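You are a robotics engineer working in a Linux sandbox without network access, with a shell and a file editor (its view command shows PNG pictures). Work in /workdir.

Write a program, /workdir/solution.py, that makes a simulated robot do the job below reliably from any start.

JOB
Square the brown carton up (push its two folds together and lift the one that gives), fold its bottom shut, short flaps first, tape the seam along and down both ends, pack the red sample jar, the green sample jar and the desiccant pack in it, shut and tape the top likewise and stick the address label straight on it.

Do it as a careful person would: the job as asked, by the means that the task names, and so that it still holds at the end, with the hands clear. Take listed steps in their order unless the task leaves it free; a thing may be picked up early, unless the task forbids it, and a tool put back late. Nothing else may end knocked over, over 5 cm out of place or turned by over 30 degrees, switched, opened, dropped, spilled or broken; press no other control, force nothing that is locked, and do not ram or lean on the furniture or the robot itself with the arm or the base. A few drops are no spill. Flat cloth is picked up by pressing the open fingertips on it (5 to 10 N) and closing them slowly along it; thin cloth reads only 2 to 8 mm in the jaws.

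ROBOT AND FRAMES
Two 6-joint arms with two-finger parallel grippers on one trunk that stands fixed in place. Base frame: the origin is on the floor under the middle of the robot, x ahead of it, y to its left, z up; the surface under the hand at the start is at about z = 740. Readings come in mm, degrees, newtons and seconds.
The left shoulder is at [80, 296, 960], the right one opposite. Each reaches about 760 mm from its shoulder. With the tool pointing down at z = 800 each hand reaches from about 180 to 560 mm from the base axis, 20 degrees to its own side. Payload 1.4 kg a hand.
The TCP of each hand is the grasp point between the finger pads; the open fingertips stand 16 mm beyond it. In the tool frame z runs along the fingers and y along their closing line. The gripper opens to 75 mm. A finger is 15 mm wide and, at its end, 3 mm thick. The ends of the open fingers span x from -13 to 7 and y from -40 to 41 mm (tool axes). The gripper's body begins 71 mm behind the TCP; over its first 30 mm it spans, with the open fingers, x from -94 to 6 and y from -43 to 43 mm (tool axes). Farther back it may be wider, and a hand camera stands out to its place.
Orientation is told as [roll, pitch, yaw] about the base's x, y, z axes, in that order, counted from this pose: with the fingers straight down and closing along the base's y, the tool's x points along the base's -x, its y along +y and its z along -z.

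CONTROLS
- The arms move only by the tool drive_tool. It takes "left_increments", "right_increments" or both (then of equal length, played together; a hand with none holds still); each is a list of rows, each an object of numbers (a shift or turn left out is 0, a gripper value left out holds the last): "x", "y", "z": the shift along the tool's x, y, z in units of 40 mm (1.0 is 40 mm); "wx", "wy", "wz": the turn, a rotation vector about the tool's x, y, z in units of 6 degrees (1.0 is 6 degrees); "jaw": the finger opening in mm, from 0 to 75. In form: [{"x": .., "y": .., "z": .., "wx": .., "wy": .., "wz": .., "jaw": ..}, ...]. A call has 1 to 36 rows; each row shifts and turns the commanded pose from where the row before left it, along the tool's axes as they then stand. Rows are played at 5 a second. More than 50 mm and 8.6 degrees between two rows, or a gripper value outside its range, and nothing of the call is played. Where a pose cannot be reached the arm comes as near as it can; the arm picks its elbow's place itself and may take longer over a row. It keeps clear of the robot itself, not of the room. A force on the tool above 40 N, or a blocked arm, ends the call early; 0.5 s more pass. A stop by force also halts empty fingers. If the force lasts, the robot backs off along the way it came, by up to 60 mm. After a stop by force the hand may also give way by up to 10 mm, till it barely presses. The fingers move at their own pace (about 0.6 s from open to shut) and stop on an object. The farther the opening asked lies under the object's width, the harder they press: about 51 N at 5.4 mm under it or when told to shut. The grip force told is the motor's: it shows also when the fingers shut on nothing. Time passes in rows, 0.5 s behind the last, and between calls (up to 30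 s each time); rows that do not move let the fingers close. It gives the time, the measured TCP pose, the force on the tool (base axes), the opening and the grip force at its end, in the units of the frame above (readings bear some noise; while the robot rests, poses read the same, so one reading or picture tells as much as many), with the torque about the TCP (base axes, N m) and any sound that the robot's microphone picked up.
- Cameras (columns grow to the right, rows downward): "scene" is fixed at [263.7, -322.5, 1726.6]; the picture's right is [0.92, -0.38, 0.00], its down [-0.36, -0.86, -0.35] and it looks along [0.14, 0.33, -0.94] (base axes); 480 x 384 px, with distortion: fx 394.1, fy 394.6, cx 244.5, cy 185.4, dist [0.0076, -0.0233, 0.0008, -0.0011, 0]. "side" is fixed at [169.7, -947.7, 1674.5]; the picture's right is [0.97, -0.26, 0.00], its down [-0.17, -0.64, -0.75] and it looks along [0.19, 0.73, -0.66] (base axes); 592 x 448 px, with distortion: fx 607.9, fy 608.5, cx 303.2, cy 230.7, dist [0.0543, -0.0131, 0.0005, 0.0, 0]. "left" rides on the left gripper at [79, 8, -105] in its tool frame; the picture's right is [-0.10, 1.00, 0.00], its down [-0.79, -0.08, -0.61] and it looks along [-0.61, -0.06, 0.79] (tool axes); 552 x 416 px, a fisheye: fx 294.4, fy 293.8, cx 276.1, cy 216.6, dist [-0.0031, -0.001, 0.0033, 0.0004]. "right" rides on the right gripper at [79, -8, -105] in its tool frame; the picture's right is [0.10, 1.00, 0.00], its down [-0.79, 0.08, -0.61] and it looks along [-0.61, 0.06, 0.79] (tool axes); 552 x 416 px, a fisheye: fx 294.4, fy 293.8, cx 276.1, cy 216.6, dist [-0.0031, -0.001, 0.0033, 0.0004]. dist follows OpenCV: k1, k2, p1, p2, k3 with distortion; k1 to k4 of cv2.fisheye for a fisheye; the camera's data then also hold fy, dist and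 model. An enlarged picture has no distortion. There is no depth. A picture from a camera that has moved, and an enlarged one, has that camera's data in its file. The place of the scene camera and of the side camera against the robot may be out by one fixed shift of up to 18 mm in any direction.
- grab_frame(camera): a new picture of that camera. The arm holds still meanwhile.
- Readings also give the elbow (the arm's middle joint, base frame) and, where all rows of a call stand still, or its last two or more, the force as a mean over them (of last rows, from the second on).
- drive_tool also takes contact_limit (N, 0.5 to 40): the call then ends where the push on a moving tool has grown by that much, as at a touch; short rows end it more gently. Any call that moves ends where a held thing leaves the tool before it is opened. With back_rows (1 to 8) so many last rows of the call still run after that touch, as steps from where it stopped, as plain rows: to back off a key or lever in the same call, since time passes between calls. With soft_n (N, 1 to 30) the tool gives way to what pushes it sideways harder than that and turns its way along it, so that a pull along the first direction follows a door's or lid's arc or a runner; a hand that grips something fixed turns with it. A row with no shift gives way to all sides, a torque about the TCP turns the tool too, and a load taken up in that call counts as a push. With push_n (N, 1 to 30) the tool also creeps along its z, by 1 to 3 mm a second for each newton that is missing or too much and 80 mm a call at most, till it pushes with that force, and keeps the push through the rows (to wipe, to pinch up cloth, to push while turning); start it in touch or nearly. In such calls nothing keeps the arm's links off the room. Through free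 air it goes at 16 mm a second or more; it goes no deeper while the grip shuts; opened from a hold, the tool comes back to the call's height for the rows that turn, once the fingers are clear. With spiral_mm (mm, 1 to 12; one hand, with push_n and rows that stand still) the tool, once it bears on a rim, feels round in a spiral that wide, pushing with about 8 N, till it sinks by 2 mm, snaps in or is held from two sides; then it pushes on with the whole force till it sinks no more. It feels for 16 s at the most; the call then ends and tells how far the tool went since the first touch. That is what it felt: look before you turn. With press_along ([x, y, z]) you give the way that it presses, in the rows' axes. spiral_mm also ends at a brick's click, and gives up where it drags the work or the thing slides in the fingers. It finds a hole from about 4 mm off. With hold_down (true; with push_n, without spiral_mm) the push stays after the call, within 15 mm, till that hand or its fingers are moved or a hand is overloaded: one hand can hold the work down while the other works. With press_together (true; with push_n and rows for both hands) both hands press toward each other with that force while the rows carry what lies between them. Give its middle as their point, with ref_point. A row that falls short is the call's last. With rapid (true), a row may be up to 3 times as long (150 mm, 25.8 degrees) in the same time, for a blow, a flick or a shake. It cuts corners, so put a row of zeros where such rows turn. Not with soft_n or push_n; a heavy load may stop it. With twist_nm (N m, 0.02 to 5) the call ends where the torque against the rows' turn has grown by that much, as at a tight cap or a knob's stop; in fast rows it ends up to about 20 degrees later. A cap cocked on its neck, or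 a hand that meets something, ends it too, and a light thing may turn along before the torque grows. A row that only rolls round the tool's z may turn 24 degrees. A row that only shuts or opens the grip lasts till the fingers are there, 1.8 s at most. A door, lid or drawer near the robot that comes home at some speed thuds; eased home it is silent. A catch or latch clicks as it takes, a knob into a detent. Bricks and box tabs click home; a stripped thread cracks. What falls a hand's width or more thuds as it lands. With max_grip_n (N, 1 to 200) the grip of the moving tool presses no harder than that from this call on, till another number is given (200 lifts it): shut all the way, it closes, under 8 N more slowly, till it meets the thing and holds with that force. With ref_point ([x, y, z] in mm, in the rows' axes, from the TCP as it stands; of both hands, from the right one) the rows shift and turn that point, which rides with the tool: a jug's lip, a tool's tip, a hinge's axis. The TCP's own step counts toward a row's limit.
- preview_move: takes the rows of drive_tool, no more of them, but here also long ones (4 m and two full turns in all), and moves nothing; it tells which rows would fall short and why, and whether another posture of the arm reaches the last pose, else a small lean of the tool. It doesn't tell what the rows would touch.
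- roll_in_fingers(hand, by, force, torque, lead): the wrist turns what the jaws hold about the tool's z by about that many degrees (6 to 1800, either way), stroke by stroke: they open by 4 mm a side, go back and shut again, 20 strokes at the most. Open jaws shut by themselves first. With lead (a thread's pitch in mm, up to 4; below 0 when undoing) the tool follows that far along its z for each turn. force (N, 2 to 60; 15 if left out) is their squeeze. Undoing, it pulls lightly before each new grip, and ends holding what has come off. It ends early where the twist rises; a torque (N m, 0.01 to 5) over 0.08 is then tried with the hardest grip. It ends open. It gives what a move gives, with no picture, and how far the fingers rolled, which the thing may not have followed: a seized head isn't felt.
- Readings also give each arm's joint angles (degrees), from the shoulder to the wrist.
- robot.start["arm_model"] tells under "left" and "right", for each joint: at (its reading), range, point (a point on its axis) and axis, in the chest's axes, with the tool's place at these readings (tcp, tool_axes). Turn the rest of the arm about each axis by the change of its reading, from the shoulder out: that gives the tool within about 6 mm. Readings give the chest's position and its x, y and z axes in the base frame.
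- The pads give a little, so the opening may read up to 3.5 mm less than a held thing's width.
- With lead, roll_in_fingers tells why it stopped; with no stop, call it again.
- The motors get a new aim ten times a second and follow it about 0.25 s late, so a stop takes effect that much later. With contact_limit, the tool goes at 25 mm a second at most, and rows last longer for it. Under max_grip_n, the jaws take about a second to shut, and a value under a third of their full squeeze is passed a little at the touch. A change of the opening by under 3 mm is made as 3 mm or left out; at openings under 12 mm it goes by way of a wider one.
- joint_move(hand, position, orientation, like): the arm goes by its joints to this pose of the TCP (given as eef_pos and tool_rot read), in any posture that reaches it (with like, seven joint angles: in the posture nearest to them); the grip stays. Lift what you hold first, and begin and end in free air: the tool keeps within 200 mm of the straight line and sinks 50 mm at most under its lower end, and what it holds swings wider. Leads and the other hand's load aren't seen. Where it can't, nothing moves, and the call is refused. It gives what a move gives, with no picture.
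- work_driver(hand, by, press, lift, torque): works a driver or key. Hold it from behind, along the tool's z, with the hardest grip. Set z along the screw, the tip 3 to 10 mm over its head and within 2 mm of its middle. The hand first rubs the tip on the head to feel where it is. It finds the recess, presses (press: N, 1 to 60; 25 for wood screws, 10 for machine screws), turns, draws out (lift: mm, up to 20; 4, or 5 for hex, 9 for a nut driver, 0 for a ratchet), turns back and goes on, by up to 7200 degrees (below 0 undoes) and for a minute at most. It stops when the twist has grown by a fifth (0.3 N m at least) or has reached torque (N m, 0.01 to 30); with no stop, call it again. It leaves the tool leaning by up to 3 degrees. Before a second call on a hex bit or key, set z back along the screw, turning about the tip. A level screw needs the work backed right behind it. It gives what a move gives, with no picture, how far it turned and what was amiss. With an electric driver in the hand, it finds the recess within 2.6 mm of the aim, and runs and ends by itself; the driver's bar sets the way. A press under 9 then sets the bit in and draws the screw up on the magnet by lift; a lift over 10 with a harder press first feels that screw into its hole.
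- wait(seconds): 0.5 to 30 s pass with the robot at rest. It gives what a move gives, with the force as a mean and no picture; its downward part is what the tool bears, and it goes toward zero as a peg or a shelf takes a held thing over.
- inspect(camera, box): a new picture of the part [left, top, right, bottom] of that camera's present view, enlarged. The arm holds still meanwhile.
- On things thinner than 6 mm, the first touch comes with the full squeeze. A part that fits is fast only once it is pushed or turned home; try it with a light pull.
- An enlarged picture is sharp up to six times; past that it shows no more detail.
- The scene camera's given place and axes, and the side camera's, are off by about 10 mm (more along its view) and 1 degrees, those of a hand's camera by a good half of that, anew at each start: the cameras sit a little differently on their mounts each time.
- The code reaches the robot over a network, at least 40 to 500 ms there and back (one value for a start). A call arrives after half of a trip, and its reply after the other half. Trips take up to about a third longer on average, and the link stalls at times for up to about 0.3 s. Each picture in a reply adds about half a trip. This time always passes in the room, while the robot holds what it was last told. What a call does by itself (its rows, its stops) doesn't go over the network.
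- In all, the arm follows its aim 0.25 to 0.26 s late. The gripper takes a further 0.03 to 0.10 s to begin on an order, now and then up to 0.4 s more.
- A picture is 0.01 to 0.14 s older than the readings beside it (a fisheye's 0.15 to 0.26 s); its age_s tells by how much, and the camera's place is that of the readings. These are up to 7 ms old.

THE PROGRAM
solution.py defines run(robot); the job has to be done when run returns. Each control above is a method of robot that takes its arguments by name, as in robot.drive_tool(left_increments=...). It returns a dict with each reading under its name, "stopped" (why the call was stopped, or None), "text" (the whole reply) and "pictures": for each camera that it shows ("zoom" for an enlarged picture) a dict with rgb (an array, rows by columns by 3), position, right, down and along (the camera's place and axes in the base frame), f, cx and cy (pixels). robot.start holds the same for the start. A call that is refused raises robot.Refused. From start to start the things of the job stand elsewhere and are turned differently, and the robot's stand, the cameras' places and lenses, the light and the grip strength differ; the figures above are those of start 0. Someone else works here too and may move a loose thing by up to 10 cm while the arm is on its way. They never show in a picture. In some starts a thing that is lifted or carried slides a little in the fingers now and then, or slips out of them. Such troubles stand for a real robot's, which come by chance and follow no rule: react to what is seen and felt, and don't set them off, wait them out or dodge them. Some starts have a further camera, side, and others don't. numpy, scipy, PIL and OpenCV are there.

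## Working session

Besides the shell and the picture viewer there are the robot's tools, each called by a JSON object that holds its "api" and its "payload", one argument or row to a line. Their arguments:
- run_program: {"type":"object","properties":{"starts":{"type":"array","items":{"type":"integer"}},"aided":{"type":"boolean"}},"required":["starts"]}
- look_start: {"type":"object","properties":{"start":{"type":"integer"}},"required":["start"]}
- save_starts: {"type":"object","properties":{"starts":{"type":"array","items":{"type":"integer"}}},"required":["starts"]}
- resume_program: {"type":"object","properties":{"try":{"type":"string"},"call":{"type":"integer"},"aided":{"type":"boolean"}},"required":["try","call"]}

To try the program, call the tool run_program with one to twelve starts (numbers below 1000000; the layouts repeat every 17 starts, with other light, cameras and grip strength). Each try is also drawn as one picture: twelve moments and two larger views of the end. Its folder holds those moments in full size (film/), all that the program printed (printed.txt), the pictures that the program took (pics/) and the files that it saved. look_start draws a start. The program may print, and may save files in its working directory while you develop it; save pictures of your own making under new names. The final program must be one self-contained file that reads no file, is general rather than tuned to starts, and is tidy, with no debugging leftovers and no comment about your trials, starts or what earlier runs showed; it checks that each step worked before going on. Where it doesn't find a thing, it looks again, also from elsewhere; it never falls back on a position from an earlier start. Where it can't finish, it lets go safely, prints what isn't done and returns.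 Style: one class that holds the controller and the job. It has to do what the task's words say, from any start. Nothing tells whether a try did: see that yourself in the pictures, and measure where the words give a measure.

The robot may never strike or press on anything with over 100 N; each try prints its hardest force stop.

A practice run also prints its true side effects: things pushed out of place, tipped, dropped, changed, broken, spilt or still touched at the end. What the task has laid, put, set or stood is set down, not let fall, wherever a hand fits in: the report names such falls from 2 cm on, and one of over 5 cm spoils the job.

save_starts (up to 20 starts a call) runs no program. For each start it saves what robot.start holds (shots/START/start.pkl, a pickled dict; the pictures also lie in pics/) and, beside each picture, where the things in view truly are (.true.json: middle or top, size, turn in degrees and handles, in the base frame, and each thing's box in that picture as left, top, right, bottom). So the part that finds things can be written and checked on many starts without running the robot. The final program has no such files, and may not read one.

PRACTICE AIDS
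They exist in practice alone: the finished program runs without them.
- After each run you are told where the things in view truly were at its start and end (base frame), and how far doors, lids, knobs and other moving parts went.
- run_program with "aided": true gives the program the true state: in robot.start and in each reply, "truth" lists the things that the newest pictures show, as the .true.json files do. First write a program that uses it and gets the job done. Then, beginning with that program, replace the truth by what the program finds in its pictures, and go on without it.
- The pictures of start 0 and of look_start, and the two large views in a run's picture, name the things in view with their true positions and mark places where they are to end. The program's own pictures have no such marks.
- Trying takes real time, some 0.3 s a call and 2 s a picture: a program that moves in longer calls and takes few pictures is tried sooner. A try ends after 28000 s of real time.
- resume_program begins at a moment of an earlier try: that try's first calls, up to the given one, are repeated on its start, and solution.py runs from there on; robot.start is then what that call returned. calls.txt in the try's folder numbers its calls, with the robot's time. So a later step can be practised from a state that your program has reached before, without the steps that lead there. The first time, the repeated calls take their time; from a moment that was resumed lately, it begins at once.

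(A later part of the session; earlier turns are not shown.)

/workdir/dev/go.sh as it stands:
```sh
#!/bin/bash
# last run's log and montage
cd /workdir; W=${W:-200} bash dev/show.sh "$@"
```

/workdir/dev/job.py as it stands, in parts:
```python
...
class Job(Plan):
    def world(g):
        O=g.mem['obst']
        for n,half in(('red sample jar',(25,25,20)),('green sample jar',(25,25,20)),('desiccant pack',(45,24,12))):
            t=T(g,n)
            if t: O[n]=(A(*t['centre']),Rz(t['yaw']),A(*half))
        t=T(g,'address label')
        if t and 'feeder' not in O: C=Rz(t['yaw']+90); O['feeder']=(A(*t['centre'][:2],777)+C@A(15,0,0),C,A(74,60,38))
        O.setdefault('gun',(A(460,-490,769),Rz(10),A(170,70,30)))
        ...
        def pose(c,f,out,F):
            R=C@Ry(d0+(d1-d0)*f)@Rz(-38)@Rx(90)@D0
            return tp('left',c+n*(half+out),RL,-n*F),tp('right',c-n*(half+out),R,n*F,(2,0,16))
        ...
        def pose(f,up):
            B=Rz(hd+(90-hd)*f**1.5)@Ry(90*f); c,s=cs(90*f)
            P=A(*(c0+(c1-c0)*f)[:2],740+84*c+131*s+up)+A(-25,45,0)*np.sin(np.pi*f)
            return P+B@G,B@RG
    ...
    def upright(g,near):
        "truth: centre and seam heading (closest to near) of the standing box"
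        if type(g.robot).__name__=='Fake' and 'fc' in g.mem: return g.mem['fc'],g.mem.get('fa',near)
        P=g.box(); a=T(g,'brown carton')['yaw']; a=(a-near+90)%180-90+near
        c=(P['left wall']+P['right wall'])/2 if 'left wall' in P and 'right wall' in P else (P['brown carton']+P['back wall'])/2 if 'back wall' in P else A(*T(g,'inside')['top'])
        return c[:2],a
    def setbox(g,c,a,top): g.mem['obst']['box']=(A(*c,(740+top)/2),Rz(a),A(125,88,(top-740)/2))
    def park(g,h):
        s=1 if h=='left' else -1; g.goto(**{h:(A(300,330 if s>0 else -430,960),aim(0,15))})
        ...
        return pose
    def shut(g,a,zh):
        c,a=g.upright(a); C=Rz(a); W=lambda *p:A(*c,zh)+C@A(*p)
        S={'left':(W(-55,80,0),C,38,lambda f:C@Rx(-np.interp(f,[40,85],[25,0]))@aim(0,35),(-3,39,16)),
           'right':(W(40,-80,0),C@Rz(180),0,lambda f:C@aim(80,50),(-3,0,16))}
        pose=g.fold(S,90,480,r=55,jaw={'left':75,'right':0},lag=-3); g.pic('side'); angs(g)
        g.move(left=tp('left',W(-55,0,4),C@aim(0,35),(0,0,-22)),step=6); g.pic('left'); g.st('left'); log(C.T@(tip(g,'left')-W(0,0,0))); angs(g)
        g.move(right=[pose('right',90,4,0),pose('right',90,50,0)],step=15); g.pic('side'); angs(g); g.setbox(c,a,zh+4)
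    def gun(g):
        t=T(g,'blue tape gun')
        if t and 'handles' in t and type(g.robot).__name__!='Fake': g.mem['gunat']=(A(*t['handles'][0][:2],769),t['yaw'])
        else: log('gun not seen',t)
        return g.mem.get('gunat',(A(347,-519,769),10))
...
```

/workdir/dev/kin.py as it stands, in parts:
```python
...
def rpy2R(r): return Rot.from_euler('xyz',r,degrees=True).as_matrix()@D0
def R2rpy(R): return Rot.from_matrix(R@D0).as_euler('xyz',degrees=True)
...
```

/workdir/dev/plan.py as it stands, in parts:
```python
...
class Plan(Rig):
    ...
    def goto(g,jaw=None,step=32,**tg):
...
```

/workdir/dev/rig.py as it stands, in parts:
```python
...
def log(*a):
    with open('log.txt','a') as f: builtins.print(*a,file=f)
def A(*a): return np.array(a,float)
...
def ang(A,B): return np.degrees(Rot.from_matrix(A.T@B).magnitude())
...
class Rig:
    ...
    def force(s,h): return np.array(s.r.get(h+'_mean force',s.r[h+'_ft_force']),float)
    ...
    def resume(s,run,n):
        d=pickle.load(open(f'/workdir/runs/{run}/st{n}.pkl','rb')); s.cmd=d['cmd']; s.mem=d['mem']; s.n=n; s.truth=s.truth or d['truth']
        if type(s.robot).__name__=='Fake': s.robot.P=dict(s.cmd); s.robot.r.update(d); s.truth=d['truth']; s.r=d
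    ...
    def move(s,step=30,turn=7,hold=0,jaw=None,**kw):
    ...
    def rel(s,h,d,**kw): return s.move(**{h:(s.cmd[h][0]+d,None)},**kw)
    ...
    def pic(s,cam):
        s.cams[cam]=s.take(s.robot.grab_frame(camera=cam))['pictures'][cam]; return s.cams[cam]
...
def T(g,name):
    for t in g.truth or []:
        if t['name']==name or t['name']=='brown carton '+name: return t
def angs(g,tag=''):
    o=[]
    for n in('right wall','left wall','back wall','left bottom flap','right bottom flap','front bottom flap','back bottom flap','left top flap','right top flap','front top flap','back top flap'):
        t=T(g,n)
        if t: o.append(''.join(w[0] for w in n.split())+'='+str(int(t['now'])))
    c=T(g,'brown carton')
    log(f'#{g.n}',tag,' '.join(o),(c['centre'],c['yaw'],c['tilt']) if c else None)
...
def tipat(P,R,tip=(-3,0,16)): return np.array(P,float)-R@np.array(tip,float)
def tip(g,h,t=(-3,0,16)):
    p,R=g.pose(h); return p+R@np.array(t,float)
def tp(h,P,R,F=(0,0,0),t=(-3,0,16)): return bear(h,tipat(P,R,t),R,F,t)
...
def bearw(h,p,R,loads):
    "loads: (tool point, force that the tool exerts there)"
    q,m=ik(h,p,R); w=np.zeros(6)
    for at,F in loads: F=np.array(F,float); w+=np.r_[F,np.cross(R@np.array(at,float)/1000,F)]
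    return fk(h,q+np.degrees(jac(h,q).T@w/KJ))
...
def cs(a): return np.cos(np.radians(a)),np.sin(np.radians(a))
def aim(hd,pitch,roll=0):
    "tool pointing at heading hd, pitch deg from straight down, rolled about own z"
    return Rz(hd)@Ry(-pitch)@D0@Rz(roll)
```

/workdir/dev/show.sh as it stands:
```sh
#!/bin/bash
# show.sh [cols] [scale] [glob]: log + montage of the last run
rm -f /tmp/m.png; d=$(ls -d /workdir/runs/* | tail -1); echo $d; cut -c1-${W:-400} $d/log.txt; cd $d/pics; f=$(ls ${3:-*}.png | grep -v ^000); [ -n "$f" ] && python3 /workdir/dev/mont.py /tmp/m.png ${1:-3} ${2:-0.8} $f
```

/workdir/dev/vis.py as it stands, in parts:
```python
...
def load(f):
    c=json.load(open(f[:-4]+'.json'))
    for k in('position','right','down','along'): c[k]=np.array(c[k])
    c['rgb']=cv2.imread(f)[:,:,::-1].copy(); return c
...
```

View /tmp/m.png

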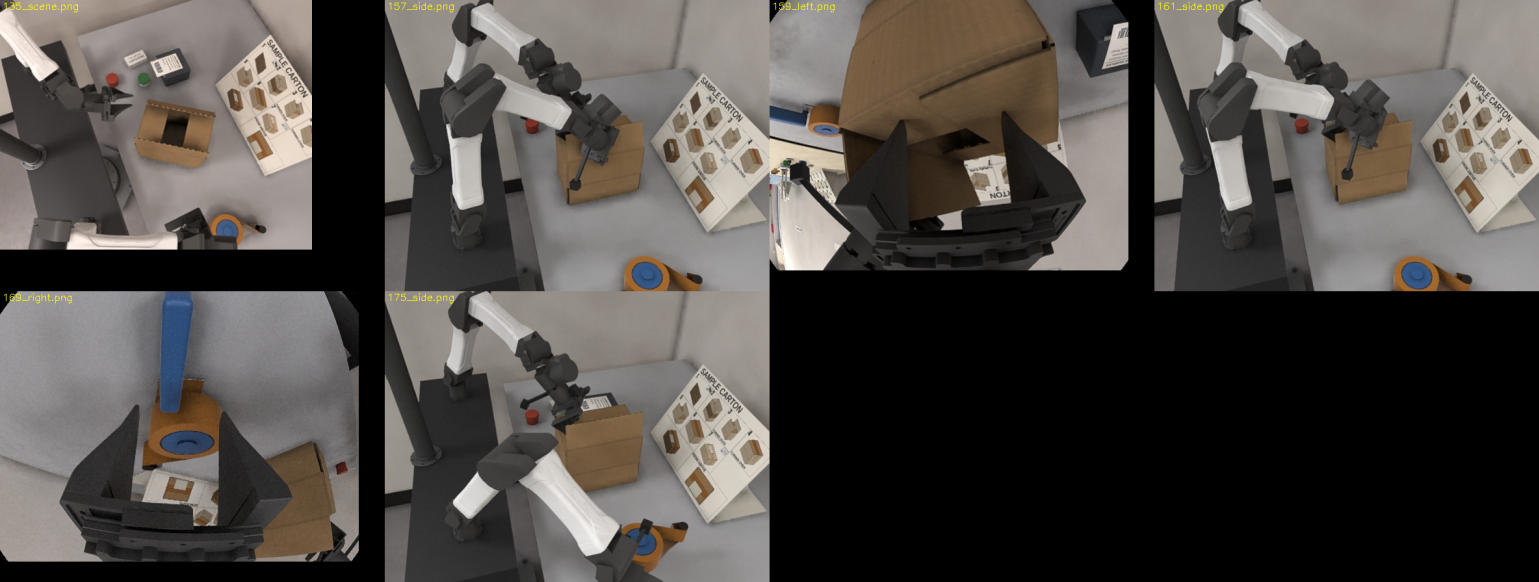

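```bash
cd /workdir
python3 - <<'E'
s=open('dev/job.py').read()
a=s.index("    def shut(g"); b=s.index("    def gun(g")
s=s[:a]+'''    def shut(g,a,zh,u=0,M=480):
        c,a=g.upright(a); C=Rz(a); W=lambda *p:A(*c,zh)+C@A(*p); t2,t1=A(-3,-39,16),A(-3,39,16)
        def L(f,off=4,F=0,S=0,r=62):
            R=C@Rx(-np.interp(f,[35,90],[40,28]))@aim(0,30); P=W(u,80,0)+C@Rx(f)@A(0,off,r)
            return bearw('left',tipat(P,R,t2),R,[(t2,C@Rx(f)@A(0,-F,0)),(t1,C@A(0,-S,0))])
        def R(f,off=4,F=0,r=58,b=A(0,0,0)): return tp('right',W(u,-80,0)+b+C@Rx(-f)@A(0,-off,r),C@aim(80,55),C@Rx(-f)@A(0,F,0))
        g.goto(right=R(0,45,r=15),left=L(33,45),jaw={'left':75,'right':0})
        g.move(left=L(33),right=R(0,r=-10),step=12)
        fs=np.linspace(33,90,7); g.move(left=[L(f,F=M/62) for f in fs]+[L(90,F=18)],right=[R(0,F=M/62*cs(f)[0],r=-10) for f in fs]+[R(0,r=-10)],step=10)
        g.pic('side'); angs(g); log(C.T@(tip(g,'left',t2)-W(0,0,0)),C.T@(tip(g,'right')-W(0,0,0)))
        g.move(left=[L(90,F=18)]*3,right=[R(0,15,r=-10),R(0,15),R(0)],step=15)
        for fs in((0,0,8,16),(24,32,40),(48,56,64),(72,80,88,92)):
            Fs=[M/58*(1 if f else k*.6) for k,f in enumerate(fs)]
            g.move(left=[L(90,F=18,S=F*cs(f)[0]) for f,F in zip(fs,Fs)],right=[R(f,F=F) for f,F in zip(fs,Fs)],step=10)
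            g.pic('side'); angs(g); log(C.T@(tip(g,'left',t2)-W(0,0,0)),C.T@(tip(g,'right')-W(0,0,0)))
        g.move(left=[L(90),L(70),L(48),L(48,45)],right=[R(90),R(70),R(48),R(48,45)],step=15); g.park('right'); g.park('left'); g.pic('scene'); angs(g); g.setbox(*g.upright(a),zh+55)
'''+s[b:]
open('dev/job.py','w').write(s)
E
cat > solution.py <<'E'
import sys; sys.path.insert(0,'/workdir/dev')
from job import *
def run(robot):
    g=Job(robot); g.resume('032_start0',102); g.world(); g.mem.update(fc=A(430,-105),fa=-35); g.setbox(*g.upright(-35),990)
    g.shut(-35,922)
E
python3 dev/dry.py; grep -i -E "coll|turn by|UNRE|ROUTE" /tmp/dry/log.txt
```

```text
calls 19 margins {'left': np.float64(9.384614522074685), 'right': np.float64(28.413348631058483)}
goal in collision left {'table': 207.0, 'red sample jar': 226.0, 'green sample jar': 217.0, 'desiccant pack': 287.0, 'feeder': 160.0, 'gun': 423.0, 'box': 8.0, 'arm': 197.0, 'trunk': 96.0}
```

{"api": "resume_program", "payload": {
  "try": "032_start0",
  "call": 102,
  "aided": true
}}

```text
start 0: the program ran to its end; ended at 215 s after 18 calls; force stops 0; side effects: none; picture: runs/034_start0/film.png
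truly, at the start (base frame, mm): brown carton middle [412.0, -70.0, 742.0], turned -90.0 degrees; red sample jar middle [300.0, 237.0, 760.0], turned 121.0 degrees; brown carton inside top [367.0, -70.0, 823.0], turned -90.0 degrees; green sample jar middle [424.0, 189.0, 760.0], turned -6.0 degrees; desiccant pack middle [430.0, 304.0, 752.0], turned -174.0 degrees; address label middle [527.0, 190.0, 815.0], turned -90.0 degrees; brown carton left bottom flap middle [325.0, -35.0, 748.0], turned to 0.0 degrees (shut 90.0, open 0.0); brown carton front bottom flap middle [321.0, -70.0, 742.0], turned to 0.0 degrees (shut 90.0, open 0.0); brown carton left wall middle [412.0, -35.0, 748.0], turned to 2.0 degrees (shut 90.0, open 0.0); brown carton back bottom flap middle [321.0, -230.0, 751.0], turned to 0.0 degrees (shut 90.0, open 0.0); brown carton right bottom flap middle [324.0, -265.0, 745.0], turned to -0.0 degrees (shut 90.0, open 0.0); brown carton back wall middle [412.0, -230.0, 751.0], turned to 178.0 degrees (shut 90.0, open 0.0); brown carton left top flap middle [499.0, -35.0, 748.0], turned to 0.0 degrees (shut 90.0, open 0.0); brown carton front top flap middle [503.0, -70.0, 742.0], turned to 0.0 degrees (shut 90.0, open 0.0); brown carton right wall middle [412.0, -265.0, 745.0], turned to 2.0 degrees (shut 90.0, open 0.0); brown carton back top flap middle [503.0, -230.0, 751.0], turned to 0.0 degrees (shut 90.0, open 0.0)
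truly, at the end (base frame, mm): brown carton middle [536.0, -18.0, 871.0], turned 138.0 degrees; red sample jar middle [300.0, 237.0, 760.0], turned 121.0 degrees; brown carton inside top [482.0, -78.0, 916.0], turned 138.0 degrees; green sample jar middle [424.0, 189.0, 760.0], turned -6.0 degrees; desiccant pack middle [430.0, 304.0, 752.0], turned -174.0 degrees; address label middle [527.0, 190.0, 815.0], turned -90.0 degrees; blue tape gun middle [436.0, -486.0, 769.0], turned 10.0 degrees; label feeder middle [553.0, 190.0, 777.0], turned -90.0 degrees; brown carton right wall middle [392.0, 2.0, 871.0], turned to 87.7 degrees (shut 90.0, open 0.0); brown carton back bottom flap middle [423.0, -134.0, 963.0], turned to 1.3 degrees (shut 90.0, open 0.0); brown carton back wall middle [423.0, -135.0, 871.0], turned to 92.3 degrees (shut 90.0, open 0.0); brown carton right top flap middle [393.0, 2.0, 784.0], turned to 0.0 degrees (shut 90.0, open 0.0); brown carton right bottom flap middle [422.0, -26.0, 922.0], turned to 84.5 degrees (shut 90.0, open 0.0); brown carton back top flap middle [422.0, -136.0, 780.0], turned to -1.8 degrees (shut 90.0, open 0.0); brown carton left bottom flap middle [537.0, -126.0, 919.0], turned to 88.7 degrees (shut 90.0, open 0.0); brown carton front bottom flap middle [517.0, -39.0, 951.0], turned to 45.0 degrees (shut 90.0, open 0.0)
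truly, parts that move: brown carton left bottom flap turns from 90 (shut) to 0 (open) degrees: 0 at the start, 0 to 89.5 on the way, 88.7 at the end; brown carton front bottom flap turns from 90 (shut) to 0 (open) degrees: 0 at the start, 0 to 84 on the way, 45 at the end; brown carton left wall turns from 90 (shut) to 0 (open) degrees: 2 at the start, 2 to 88.2 on the way, 87.7 at the end; brown carton back bottom flap turns from 90 (shut) to 0 (open) degrees: 0 at the start, -1.2 to 12.4 on the way, 1.3 at the end; brown carton right bottom flap turns from 90 (shut) to 0 (open) degrees: -0 at the start, -0 to 89.6 on the way, 84.5 at the end; brown carton back wall turns from 90 (shut) to 0 (open) degrees: 178 at the start, 91.9 to 178 on the way, 92.3 at the end; brown carton left top flap turns from 90 (shut) to 0 (open) degrees: 0 at the start, 0 to 0.1 on the way, 0.1 at the end; brown carton front top flap turns from 90 (shut) to 0 (open) degrees: 0 at the start, -0.9 to 18.7 on the way, 6.3 at the end
```

```bash
cd /workdir; bash dev/go.sh 4 0.65
```

```text
/workdir/runs/034_start0
goal in collision left {'table': 207.0, 'red sample jar': 227.0, 'green sample jar': 216.0, 'desiccant pack': 287.0, 'feeder': 160.0, 'gun': 423.0, 'box': 8.0, 'arm': 197.0, 'trunk': 96.0}
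#107  rw=87 lw=87 bw=92 lbf=89 rbf=86 fbf=61 bbf=0 ltf=0 ftf=0 btf=1 ([483.0, -46.0, 871.0], 145.0, 90)
[ 6.2 43.1 23. ] [  1.8 -88.6  -9.5]
#110  rw=87 lw=87 bw=92 lbf=89 rbf=88 fbf=78 bbf=12 rtf=0 ftf=2 btf=1 ([491.0, -46.0, 871.0], 143.0, 90)
[11.9 19.3 23.9] [ -5.4 -73.5  51.5]
#112  rw=87 lw=87 bw=92 lbf=89 rbf=88 fbf=81 bbf=2 rtf=0 ftf=3 btf=1 ([495.0, -38.0, 871.0], 143.0, 89)
[12.  27.4 21.8] [-13.  -70.4  14.6]
#114  rw=87 lw=87 bw=92 lbf=89 rbf=88 fbf=82 bbf=1 rtf=0 ftf=10 btf=-7 ([505.0, -26.0, 870.0], 143.0, 90)
[14.8 41.5 18.5] [ -9.7 -56.3   9.5]
#116  rw=88 lw=88 bw=91 lbf=89 rbf=89 fbf=84 bbf=1 rtf=0 ftf=18 btf=-15 ([518.0, -10.0, 868.0], 144.0, 90)
[20.  61.3 13. ] [ -3.5 -38.2   3.4]
#119 OFF after transit t=214.5 l p=[330.9 301.  926.3] e=[ 30.9 -29.  -33.7] er=[-17.8 -12.6   1.4] F=[4.4 1.2 1.1] w=75.0 
#120  rw=87 bw=92 lbf=88 rbf=84 fbf=45 bbf=1 rtf=0 btf=-1 ([536.0, -18.0, 871.0], 138.0, 90)
```

View /tmp/m.png

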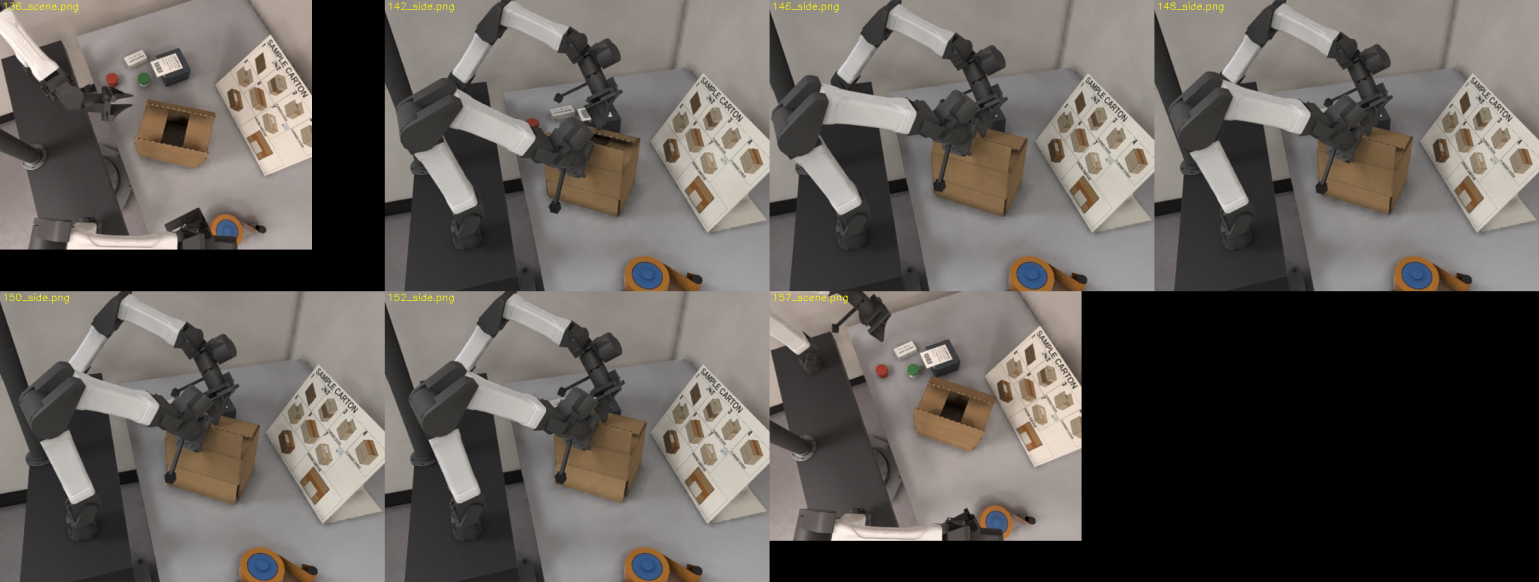

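```bash
cd /workdir; cat > /tmp/t.py <<'E'
import sys; sys.path.insert(0,'/workdir/dev')
from job import *
def show(run,n,h,P,ax):
    d=pickle.load(open(f'runs/{run}/st{n}.pkl','rb')); q=q6(d,h); qc=ik(h,*d['cmd'][h])[0]; p,R=fk(h,q)
    w=np.linalg.solve(jac(h,q).T,KJ*np.radians(qc-q)); F=w[:3]; M=w[3:]+np.cross((p-P)/1000,F)
    Fr=-A(*d[h+'_ft_force']); Mr=-A(*d[h+'_torque'])+np.cross((p-P)/1000,Fr)
    print(run,n,h,'F',F,'Mh %.2f'%(M@ax),'read F',Fr,'Mh %.2f'%(Mr@ax),'dq',qc-q)
C=Rz(85)
for n in(94,96,98,101,103): show('031_start0',n,'left',A(410,-100,922)+C@A(0,-80,0),C[:,0])
C=Rz(-35)
for n in(107,110,112): show('034_start0',n,'left',A(432,-106,922)+C@A(0,80,0),C[:,0]); show('034_start0',n,'right',A(432,-106,922)+C@A(0,-80,0),C[:,0])
for n in(118,119): print(pickle.load(open(f'runs/034_start0/st{n}.pkl','rb'))['text'][:600])
E
python3 /tmp/t.py
```

```text
031_start0 94 left F [ 4.8 -1.6  2.8] Mh 1.03 read F [ 2.6 -1.9  0.4] Mh 0.26 dq [ 0.2 -0.2 -0.6 -0.2 -0.   0.7]
031_start0 96 left F [-8.2  1.5 -5.2] Mh -1.68 read F [-7.4  1.7 -4.1] Mh -0.68 dq [ 0.4  0.8  1.7  2.3  1.2 -0.6]
031_start0 98 left F [-4.9  1.9 -3.5] Mh -0.72 read F [-4.   1.3 -4.9] Mh -0.55 dq [ 0.3  0.9  1.6  4.1 -0.2 -0.1]
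031_start0 101 left F [-2.4  0.1 -8.4] Mh -1.23 read F [-2.1  0.1 -6.1] Mh -0.45 dq [ 0.3  2.   1.6  3.8 -0.5  0.3]
031_start0 103 left F [ 7.6 -1.7  2.6] Mh 1.52 read F [ 2.3  0.1 -0.2] Mh 0.18 dq [-0.2  0.1 -1.   0.7 -1.2  0.3]
034_start0 107 left F [  1.5  -8.6 -23.4] Mh 1.04 read F [ -0.5  -6.4 -22.2] Mh 0.95 dq [ 2.2  8.8  5.2  8.9  8.6 -3.3]
034_start0 107 right F [ 6.2  3.9 -2.2] Mh -0.61 read F [ 4.9  3.9 -2.4] Mh -0.17 dq [ 0.6  0.8 -0.3 -0.6 -0.4  0.2]
034_start0 110 left F [ -5.4  -6.9 -20.7] Mh 1.12 read F [-1.2 -4.6 -0.1] Mh 0.15 dq [ 3.4  7.6  5.2 12.1  2.8 -2.3]
034_start0 110 right F [13.8  8.5  1.3] Mh -2.70 read F [8.2 6.3 1.5] Mh -0.65 dq [ 1.2  1.4 -1.4 -4.8 -2.9  0.3]
034_start0 112 left F [ -2.8  -8.4 -20.6] Mh 1.02 read F [-4.7 -1.3 -2.3] Mh 0.10 dq [ 3.2  7.9  5.1 11.8  3.3 -1.8]
034_start0 112 right F [ 9.4  8.3 -1.1] Mh -1.19 read F [6.6 5.9 1.4] Mh -0.20 dq [ 1.2  0.9 -1.1 -5.9 -3.1  0.5]
time_s: 210.5
left_eef_pos: [498.3, -11.5, 1080.5]
left_tool_rot: [-58.5, -38.1, -4.0]
left_ft_force: [-0.5, -0.6, -1.8]
left_torque: [0.0, -0.04, 0.05]
left_grip_width: 75.0
left_gripper_force: 0.0
left_joint angles: [21.5, 29.7, 0.0, 67.1, 29.3, 44.3, 19.8]
left_elbow: [200.0, 245.0, 1189.0]
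right_eef_pos: [294.7, -429.9, 961.3]
right_tool_rot: [-0.6, -15.2, 0.2]
right_ft_force: [-1.7, 1.8, -1.9]
right_torque: [-0.02, -0.03, 0.03]
right_grip_width: 0.0
right_gripper_force: 37.6
right_joint angles: [-28.8, -4.9, 0.0, 112.7, 58.6, 83.2, -28.1]
right_elbow: [58.0, -299.0, 1223.0]
right joints a
time_s: 214.5
left_eef_pos: [330.9, 301.0, 926.3]
left_tool_rot: [-20.0, -26.4, 8.6]
left_ft_force: [4.4, 1.2, 1.1]
left_torque: [-0.04, 0.08, 0.03]
left_grip_width: 75.0
left_gripper_force: 0.1
left_joint angles: [-12.8, -12.3, 0.0, 131.1, 36.3, 68.1, -4.1]
left_elbow: [24.8, 292.1, 1218.1]
right_eef_pos: [294.8, -430.1, 961.5]
right_tool_rot: [-0.6, -15.3, 0.2]
right_ft_force: [-1.3, 1.3, -1.5]
right_torque: [0.04, -0.02, 0.04]
right_grip_width: 0.0
right_gripper_force: 37.3
right_joint angles: [-28.8, -4.9, 0.0, 112.7, 58.6, 83.2, -28.1]
right_elbow: [58.0, -299.0, 1223.0]
left joints allow
```

```bash
cd /workdir; python3 - <<'E'
import pickle
for n in(106,108,109):
    d=pickle.load(open(f'runs/034_start0/st{n}.pkl','rb')); t=d['text']; print(n,d['left_ft_force'],d['left_eef_pos'],t[t.find('right_elbow'):][:900]); print()
E
```

```text
106 [0.5, 6.4, 22.2] [472.4, -33.3, 938.4] right_elbow: [17.0, -305.9, 1216.1]
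left joints allow a turn about the tool's z of: [130.0, -110.0]
right joints allow a turn about the tool's z of: [150.0, -90.0]
chest position: [-0.4, 0.1, 960.1]
chest axes: [[1.0, 0.0, 0.0005], [0.0, 1.0, -0.0001], [-0.0005, 0.0001, 1.0]]

108 [-0.8, 1.7, 1.4] [478.3, -46.2, 933.4] right_elbow: [-7.9, -309.2, 1208.9]
left joints allow a turn about the tool's z of: [130.0, -100.0]
right joints allow a turn about the tool's z of: [150.0, -90.0]
chest position: [-0.1, -0.0, 960.1]
chest axes: [[1.0, 0.0, 0.0001], [0.0, 1.0, 0.0], [-0.0001, 0.0, 1.0]]

109 [1.2, 4.6, 0.1] [465.5, -57.2, 937.2] right_elbow: [4.1, -310.9, 1212.9]
left joints allow a turn about the tool's z of: [130.0, -100.0]
right joints allow a turn about the tool's z of: [140.0, -100.0]
chest position: [0.0, -0.0, 960.1]
chest axes: [[1.0, 0.0, 0.0], [0.0, 1.0, 0.0], [0.0, 0.0, 1.0]]
```

```bash
cd /workdir; cat > solution.py <<'E'
import sys; sys.path.insert(0,'/workdir/dev')
from job import *
def run(robot):
    g=Job(robot); h='right'
    for R,P in((aim(0,35),A(380,-380,740)),(aim(0,0),A(330,-390,740))):
      for F in(10,14,18,22,26):
        g.cmd[h]=g.cmd[h] if np.linalg.norm(g.pose(h)[0]-g.cmd[h][0])<12 or g.n==0 else g.pose(h)
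        g.move(right=tp(h,P+A(0,0,60),R),jaw=0); g.move(right=tp(h,P,R),step=10); g.move(right=tp(h,P,R,(0,0,-F)),step=10)
        e=g.pose(h)[0]-g.cmd[h][0]; s=f'{F} e={np.linalg.norm(e):.0f} {ang(g.pose(h)[1],g.cmd[h][1]):.0f} F={g.force(h)[2]:.1f}'
        g.move(right=g.cmd[h],hold=1); s+=f' again {g.force(h)[2]:.1f}'
        g.rel(h,A(1,0,0)); s+=f' moved {g.force(h)[2]:.1f}'
        g.move(right=tp(h,P+A(0,0,60),R),step=15); log(s,'after',g.pose(h)[0]-g.cmd[h][0],round(ang(g.pose(h)[1],g.cmd[h][1])))
        if np.linalg.norm(g.pose(h)[0]-g.cmd[h][0])>12: g.cmd[h]=g.pose(h)
E
python3 dev/dry.py
```

```text
calls 60 margins {'left': 99, 'right': np.float64(20.53119269811654)}
```

{"api": "run_program", "payload": {
  "starts": [1]
}}

```text
start 1: the program ran to its end; ended at 91 s after 60 calls; force stops 0; side effects: none; picture: runs/035_start1/film.png
truly, at the start (base frame, mm): brown carton middle [518.0, -119.0, 742.0], turned -89.0 degrees; red sample jar middle [323.0, -84.0, 760.0], turned 158.0 degrees; brown carton inside top [473.0, -120.0, 823.0], turned -89.0 degrees; green sample jar middle [394.0, 214.0, 760.0], turned -178.0 degrees; desiccant pack middle [395.0, 102.0, 752.0], turned -1.0 degrees; address label middle [571.0, 132.0, 815.0], turned -79.0 degrees; brown carton left bottom flap middle [430.0, -85.0, 748.0], turned to 0.0 degrees (shut 90.0, open 0.0); brown carton front bottom flap middle [426.0, -120.0, 742.0], turned to 0.0 degrees (shut 90.0, open 0.0); brown carton back bottom flap middle [428.0, -280.0, 751.0], turned to 0.0 degrees (shut 90.0, open 0.0); brown carton left wall middle [517.0, -84.0, 748.0], turned to 2.0 degrees (shut 90.0, open 0.0); brown carton right bottom flap middle [432.0,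 -315.0, 745.0], turned to -0.0 degrees (shut 90.0, open 0.0); brown carton back wall middle [519.0, -279.0, 751.0], turned to 178.0 degrees (shut 90.0, open 0.0); brown carton right wall middle [520.0, -314.0, 745.0], turned to 2.0 degrees (shut 90.0, open 0.0); brown carton left top flap middle [605.0, -83.0, 748.0], turned to 0.0 degrees (shut 90.0, open 0.0); brown carton front top flap middle [609.0, -118.0, 742.0], turned to 0.0 degrees (shut 90.0, open 0.0); brown carton back top flap middle [611.0, -278.0, 751.0], turned to 0.0 degrees (shut 90.0, open 0.0)
truly, at the end (base frame, mm): brown carton middle [518.0, -119.0, 742.0], turned -89.0 degrees; red sample jar middle [323.0, -84.0, 760.0], turned 158.0 degrees; brown carton inside top [473.0, -120.0, 823.0], turned -89.0 degrees; green sample jar middle [394.0, 214.0, 760.0], turned -178.0 degrees; desiccant pack middle [395.0, 102.0, 752.0], turned -1.0 degrees; address label middle [571.0, 132.0, 815.0], turned -79.0 degrees; brown carton right bottom flap middle [432.0, -315.0, 745.0], turned to -0.0 degrees (shut 90.0, open 0.0); brown carton back bottom flap middle [428.0, -280.0, 751.0], turned to 0.0 degrees (shut 90.0, open 0.0); brown carton right wall middle [520.0, -314.0, 745.0], turned to 2.0 degrees (shut 90.0, open 0.0); brown carton back wall middle [519.0, -279.0, 751.0], turned to 178.0 degrees (shut 90.0, open 0.0); brown carton right top flap middle [607.0, -313.0, 745.0], turned to -0.0 degrees (shut 90.0, open 0.0); brown carton front bottom flap middle [426.0, -120.0, 742.0], turned to 0.0 degrees (shut 90.0, open 0.0); blue tape gun middle [543.0, -573.0, 769.0], turned -12.0 degrees; brown carton back top flap middle [611.0, -278.0, 751.0], turned to 0.0 degrees (shut 90.0, open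 0.0); brown carton left bottom flap middle [430.0, -85.0, 748.0], turned to 0.0 degrees (shut 90.0, open 0.0); brown carton left wall middle [517.0, -84.0, 748.0], turned to 2.0 degrees (shut 90.0, open 0.0)
truly, parts that move: brown carton left bottom flap turns from 90 (shut) to 0 (open) degrees: 0 at the start, 0 to 0 on the way, 0 at the end; brown carton front bottom flap turns from 90 (shut) to 0 (open) degrees: 0 at the start, 0 to 0 on the way, 0 at the end; brown carton back bottom flap turns from 90 (shut) to 0 (open) degrees: 0 at the start, 0 to 0 on the way, 0 at the end; brown carton left wall turns from 90 (shut) to 0 (open) degrees: 2 at the start, 2 to 2 on the way, 2 at the end; brown carton right bottom flap turns from 90 (shut) to 0 (open) degrees: -0 at the start, -0 to -0 on the way, -0 at the end; brown carton back wall turns from 90 (shut) to 0 (open) degrees: 178 at the start, 178 to 178 on the way, 178 at the end; brown carton right wall turns from 90 (shut) to 0 (open) degrees: 2 at the start, 2 to 2 on the way, 2 at the end; brown carton left top flap turns from 90 (shut) to 0 (open) degrees: 0 at the start, 0 to 0 on the way, 0 at the end
```

```bash
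cd /workdir; cat $(ls -d runs/* | tail -1)/log.txt
```

```text
10 e=46 9 F=10.0 again 9.6 moved 8.8 after [-3.5  0.1 -3.4] 1
14 e=65 12 F=17.5 again 17.7 moved 17.0 after [-2.3  1.7 -3.1] 1
SHORT right hand out of reach, approached as far as the arm can: row 9 (row 9: the arm would meet the robot's body; short by 8.0 mm and 2.0 degrees)
18 e=84 16 F=13.1 again 12.8 moved 11.7 after [ 8.2 -3.   6.7] 3
SHORT right hand out of reach, approached as far as the arm can: row 11 (row 11: the arm would meet the robot's body; short by 10.0 mm and 2.0 degrees)
22 e=96 18 F=13.8 again 14.2 moved 14.2 after [19.  -4.1 23.5] 7
SHORT right hand out of reach, approached as far as the arm can: row 9 (row 9: the arm would meet the robot's body; short by 9.0 mm and 2.0 degrees)
26 e=116 22 F=7.4 again 7.8 moved 8.3 after [24.8 -7.2 38.8] 10
10 e=17 2 F=5.5 again 4.5 moved 4.4 after [5.6 0.4 3.5] 1
14 e=22 2 F=8.3 again 7.5 moved 8.1 after [4.7 0.2 1.7] 1
18 e=26 2 F=12.9 again 13.3 moved 12.4 after [3.5 1.  2.3] 1
22 e=31 2 F=16.0 again 15.8 moved 15.5 after [ 4.  -0.3  3.6] 1
26 e=37 3 F=20.1 again 20.2 moved 20.2 after [2.7 0.7 2. ] 1
```

```bash
cd /workdir; cat > solution.py <<'E'
import sys; sys.path.insert(0,'/workdir/dev')
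from job import *
def run(robot):
    g=Job(robot); h='right'
    for R,P,Fs in((aim(0,35),A(520,-280,753),(14,17,20,23)),(aim(0,10),A(520,-280,753),(20,28)),(aim(90,35),A(500,-200,753),(10,14,18))):
      for F in Fs:
        g.move(right=tp(h,P+A(0,0,60),R),jaw=0); g.move(right=tp(h,P,R),step=10); g.move(right=tp(h,P,R,(0,0,-F)),step=10)
        e=g.pose(h)[0]-g.cmd[h][0]; s=f'{F} e={np.linalg.norm(e):.0f} {ang(g.pose(h)[1],g.cmd[h][1]):.0f} dq={ik(h,*g.cmd[h])[0]-q6(g.r,h)} F={g.force(h)[2]:.1f}'
        g.move(right=g.cmd[h],hold=1); s+=f' again {g.force(h)[2]:.1f}'
        g.move(right=tp(h,P+A(0,0,60),R),step=15); log(s,'after',g.pose(h)[0]-g.cmd[h][0],round(ang(g.pose(h)[1],g.cmd[h][1])))
        if np.linalg.norm(g.pose(h)[0]-g.cmd[h][0])>12: g.cmd[h]=g.pose(h)
E
python3 dev/dry.py
```

```text
calls 45 margins {'left': 99, 'right': np.float64(19.477149834030854)}
```

{"api": "run_program", "payload": {
  "starts": [1],
  "aided": true
}}

```text
start 1: the program ran to its end; ended at 88 s after 45 calls; force stops 0; side effects: none; picture: runs/036_start1/film.png
truly, at the start (base frame, mm): brown carton middle [518.0, -119.0, 742.0], turned -89.0 degrees; red sample jar middle [323.0, -84.0, 760.0], turned 158.0 degrees; brown carton inside top [473.0, -120.0, 823.0], turned -89.0 degrees; green sample jar middle [394.0, 214.0, 760.0], turned -178.0 degrees; desiccant pack middle [395.0, 102.0, 752.0], turned -1.0 degrees; address label middle [571.0, 132.0, 815.0], turned -79.0 degrees; brown carton left bottom flap middle [430.0, -85.0, 748.0], turned to 0.0 degrees (shut 90.0, open 0.0); brown carton front bottom flap middle [426.0, -120.0, 742.0], turned to 0.0 degrees (shut 90.0, open 0.0); brown carton back bottom flap middle [428.0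, -280.0, 751.0], turned to 0.0 degrees (shut 90.0, open 0.0); brown carton left wall middle [517.0, -84.0, 748.0], turned to 2.0 degrees (shut 90.0, open 0.0); brown carton right bottom flap middle [432.0, -315.0, 745.0], turned to -0.0 degrees (shut 90.0, open 0.0); brown carton back wall middle [519.0, -279.0, 751.0], turned to 178.0 degrees (shut 90.0, open 0.0); brown carton right wall middle [520.0, -314.0, 745.0], turned to 2.0 degrees (shut 90.0, open 0.0); brown carton left top flap middle [605.0, -83.0, 748.0], turned to 0.0 degrees (shut 90.0, open 0.0); brown carton front top flap middle [609.0, -118.0, 742.0], turned to 0.0 degrees (shut 90.0, open 0.0); brown carton back top flap middle [611.0, -278.0, 751.0], turned to 0.0 degrees (shut 90.0, open 0.0)
truly, at the end (base frame, mm): brown carton middle [500.0, -158.0, 742.0], turned -144.0 degrees; red sample jar middle [323.0, -84.0, 760.0], turned 158.0 degrees; brown carton inside top [474.0, -122.0, 823.0], turned -144.0 degrees; green sample jar middle [394.0, 214.0, 760.0], turned -178.0 degrees; desiccant pack middle [395.0, 102.0, 752.0], turned -1.0 degrees; address label middle [571.0, 132.0, 815.0], turned -79.0 degrees; brown carton front top flap middle [554.0, -232.0, 742.0], turned to 0.1 degrees (shut 90.0, open 0.0); brown carton left top flap middle [580.0, -209.0, 748.0], turned to 0.0 degrees (shut 90.0, open 0.0); brown carton left wall middle [528.0, -138.0, 748.0], turned to 2.0 degrees (shut 90.0, open 0.0); brown carton back wall middle [371.0, -252.0, 751.0], turned to 178.0 degrees (shut 90.0, open 0.0); brown carton back top flap middle [424.0, -326.0, 751.0], turned to 0.4 degrees (shut 90.0, open 0.0); brown carton front bottom flap middle [446.0, -84.0, 742.0], turned to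 0.0 degrees (shut 90.0, open 0.0); brown carton left bottom flap middle [477.0, -67.0, 748.0], turned to 0.0 degrees (shut 90.0, open 0.0); brown carton right top flap middle [393.0, -344.0, 745.0], turned to -0.0 degrees (shut 90.0, open 0.0); brown carton right wall middle [342.0, -273.0, 745.0], turned to 2.0 degrees (shut 90.0, open 0.0); brown carton back bottom flap middle [317.0, -178.0, 751.0], turned to 0.0 degrees (shut 90.0, open 0.0)
truly, parts that move: brown carton left bottom flap turns from 90 (shut) to 0 (open) degrees: 0 at the start, 0 to 0 on the way, 0 at the end; brown carton front bottom flap turns from 90 (shut) to 0 (open) degrees: 0 at the start, 0 to 0 on the way, 0 at the end; brown carton back bottom flap turns from 90 (shut) to 0 (open) degrees: 0 at the start, 0 to 0 on the way, 0 at the end; brown carton left wall turns from 90 (shut) to 0 (open) degrees: 2 at the start, 2 to 2 on the way, 2 at the end; brown carton right bottom flap turns from 90 (shut) to 0 (open) degrees: -0 at the start, -0 to -0 on the way, 0 at the end; brown carton back wall turns from 90 (shut) to 0 (open) degrees: 178 at the start, 178 to 178 on the way, 178 at the end; brown carton right wall turns from 90 (shut) to 0 (open) degrees: 2 at the start, 2 to 2 on the way, 2 at the end; brown carton left top flap turns from 90 (shut) to 0 (open) degrees: 0 at the start, 0 to 0 on the way, 0 at the end
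```

```bash
cd /workdir; cat $(ls -d runs/* | tail -1)/log.txt
```

```text
14 e=81 14 dq=[0.  4.6 2.3 7.2 0.  0. ] F=13.7 again 13.0 after [-2.5  0.2 -7.7] 1
17 e=101 18 dq=[-0.1  5.3  3.2  9.2 -0.1 -0.1] F=16.9 again 16.9 after [-3.9 -1.2 -8.8] 1
20 e=116 20 dq=[-0.1  6.3  3.8 10.4 -0.2 -0.1] F=20.6 again 21.2 after [-2.2 -0.9 -7.3] 1
23 e=133 23 dq=[ 0.1  7.   4.9 11.5 -0.1  0.1] F=23.2 again 23.4 after [-5.2 -0.5 -7.2] 2
20 e=69 9 dq=[-0.3  5.9  3.3 -0.3 -0.   0. ] F=18.2 again 18.9 after [-1.7  0.3 -9.2] 2
28 e=96 13 dq=[-0.2  8.3  4.5  0.1  0.2 -0.1] F=26.2 again 26.1 after [-2.2  0.6 -9.1] 1
10 e=40 5 dq=[ 0.1  2.9  2.2 -0.5  2.8 -0.1] F=10.4 again 9.6 after [-1.  -1.1 -8. ] 1
14 e=55 8 dq=[ 0.1  3.9  2.9 -0.4  4.4  0.1] F=13.1 again 13.0 after [-1.7 -0.8 -7.6] 1
18 e=70 10 dq=[-0.2  5.4  3.1  0.2  5.8  0. ] F=17.0 again 17.5 after [-1.  -1.1 -8.6] 1
```

```bash
cd /workdir; cat > /tmp/t.py <<'E'
import sys; sys.path.insert(0,'/workdir/dev')
from job import *
def M(p,R): T=np.eye(4); T[:3,:3]=R; T[:3,3]=p; return T
ld=lambda n:pickle.load(open(f'runs/034_start0/st{n}.pkl','rb'))
act=lambda d:M(A(*d['left_eef_pos']),rpy2R(d['left_tool_rot']))
d=ld(119); X=act(d)@np.linalg.inv(M(*d['cmd']['left']))
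for n in(105,106,107,108,109,117):
    d=ld(n); c=M(*d['cmd']['left']); r=X@c; a=act(d)
    print(n,d['time_s'],'my',c[:3,3],R2rpy(c[:3,:3]),ik('left',c[:3,3],c[:3,:3])[0],'robot',r[:3,3],R2rpy(r[:3,:3]),'act',a[:3,3],R2rpy(a[:3,:3]),q6(d,'left'),d['stopped'])
print([k for k in ld(108)]); print(ld(108)['text'][:300])
E
python3 /tmp/t.py
```

```text
105 186.2 my [471.1 -27.1 960.6] [-44.1 -22.5 -13.6] [26.2 40.5 65.6 41.5 51.7 14.8] robot [ 494.2  -28.8 1072.4] [-62.4 -37.7  -2.9] act [476.2 -21.9 959.5] [-44.2 -22.4 -13.2] [25.4 41.1 64.9 42.  51.5 14.5] None
106 191.4 my [415.6  10.4 822.2] [-16.1  -9.4 -23. ] [33.1 46.4 76.5 45.  75.8 10.3] robot [470.8 -38.  920.8] [-29.1 -27.5 -17.4] act [472.4 -33.3 938.4] [-30.4 -28.8 -16.6] [30.9 37.6 71.3 36.1 67.2 13.6] None
107 191.4 my [415.6  10.4 822.2] [-16.1  -9.4 -23. ] [33.1 46.4 76.5 45.  75.8 10.3] robot [470.8 -38.  920.8] [-29.1 -27.5 -17.4] act [472.4 -33.3 938.4] [-30.4 -28.8 -16.6] [30.9 37.6 71.3 36.1 67.2 13.6] None
108 194.2 my [415.6  10.4 822.2] [-16.1  -9.4 -23. ] [33.1 46.4 76.5 45.  75.8 10.3] robot [470.8 -38.  920.8] [-29.1 -27.5 -17.4] act [478.3 -46.2 933.4] [-32.5 -30.4 -15.8] [31.4 38.9 71.6 32.1 66.3 14.7] None
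109 196.5 my [384.  -25.6 830.9] [-24.2  -7.  -24.6] [36.2 46.4 76.5 45.1 67.7 12.4] robot [437.6 -71.4 933.2] [-36.3 -25.5 -19.7] act [465.5 -57.2 937.2] [-33.6 -29.8 -17.5] [32.8 38.8 71.3 33.  64.9 14.7] None
117 207.1 my [479.6 -14.5 983.2] [-41.2 -23.5 -14.8] [25.2 41.5 57.4 50.1 53.6 11.9] robot [ 497.6   -9.5 1091.4] [-59.4 -39.   -3.8] act [ 498.2  -11.7 1080.1] [-58.4 -38.   -4. ] [21.5 29.8 67.2 29.3 44.3 19.8] None
['stopped', 'text', 'time_s', 'left_eef_pos', 'left_tool_rot', 'left_ft_force', 'left_torque', 'left_grip_width', 'left_gripper_force', 'left_joint angles', 'left_elbow', 'right_eef_pos', 'right_tool_rot', 'right_ft_force', 'right_torque', 'right_grip_width', 'right_gripper_force', 'right_joint angles', 'right_elbow', "left joints allow a turn about the tool's z of", "right joints allow a turn about the tool's z of", 'chest position', 'chest axes', 'truth', 'cmd', 'mem']
time_s: 194.2
left_eef_pos: [478.3, -46.2, 933.4]
left_tool_rot: [-32.5, -30.4, -15.8]
left_ft_force: [-0.8, 1.7, 1.4]
left_torque: [-0.23, 0.05, -0.04]
left_grip_width: 75.0
left_gripper_force: 0.1
left_joint angles: [31.4, 38.9, 0.0, 71.6, 32.1, 66.3, 14.7]
left_elbow: [219.1, 203.0, 1165.2]
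right
```

```bash
cd /workdir
cat > /tmp/t.py <<'E'
import sys; sys.path.insert(0,'/workdir/dev')
from job import *
for zh in(922,844):
  for c in(A(430,-105),A(470,-105),A(450,-160)):
    for a in(125,135,145):
      o=[]
      for s in(-1,1):
       for pitch in(40,50,60,70):
        def pose(f,u=92):
            C=Rz(a); B=Rx(s*f); return A(*c,zh)+C@(A(0,s*80,0)+B@A(u,s*1.7,55)),C@B@aim(180,pitch)
        o.append(int(min(ik('left',*pose(*k))[1] for k in([(0,170),(0,)] if s>0 else [(76,170)])+[(42,),(80,),(42,170)])))
      print(zh,c,a,'flap1',o[:4],'flap2',o[4:])
E
python3 /tmp/t.py
```

```text
922 [ 430. -105.] 125 flap1 [30, 23, 12, 3] flap2 [12, 21, 24, 14]
922 [ 430. -105.] 135 flap1 [16, 24, 20, 7] flap2 [24, 27, 17, 9]
922 [ 430. -105.] 145 flap1 [8, 11, 19, 16] flap2 [29, 20, 13, 7]
922 [ 470. -105.] 125 flap1 [35, 23, 14, 6] flap2 [11, 19, 29, 19]
922 [ 470. -105.] 135 flap1 [21, 30, 19, 9] flap2 [21, 32, 22, 14]
922 [ 470. -105.] 145 flap1 [10, 16, 25, 16] flap2 [34, 25, 18, 12]
922 [ 450. -160.] 125 flap1 [29, 30, 19, 10] flap2 [17, 26, 29, 20]
922 [ 450. -160.] 135 flap1 [16, 24, 27, 15] flap2 [29, 32, 23, 16]
922 [ 450. -160.] 145 flap1 [8, 12, 19, 23] flap2 [35, 27, 20, 15]
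844 [ 430. -105.] 125 flap1 [16, 0, -12, -24] flap2 [12, 21, 9, -1]
844 [ 430. -105.] 135 flap1 [16, 16, -1, -16] flap2 [24, 12, 1, -7]
844 [ 430. -105.] 145 flap1 [8, 11, 15, -3] flap2 [15, 4, -3, -10]
844 [ 470. -105.] 125 flap1 [16, 2, -8, -17] flap2 [11, 19, 17, 6]
844 [ 470. -105.] 135 flap1 [21, 14, 0, -12] flap2 [21, 19, 8, 0]
844 [ 470. -105.] 145 flap1 [10, 16, 13, -2] flap2 [22, 11, 3, -3]
844 [ 450. -160.] 125 flap1 [27, 12, 0, -9] flap2 [17, 26, 17, 7]
844 [ 450. -160.] 135 flap1 [16, 24, 9, -3] flap2 [29, 19, 10, 2]
844 [ 450. -160.] 145 flap1 [8, 12, 19, 7] flap2 [22, 13, 6, 0]
```

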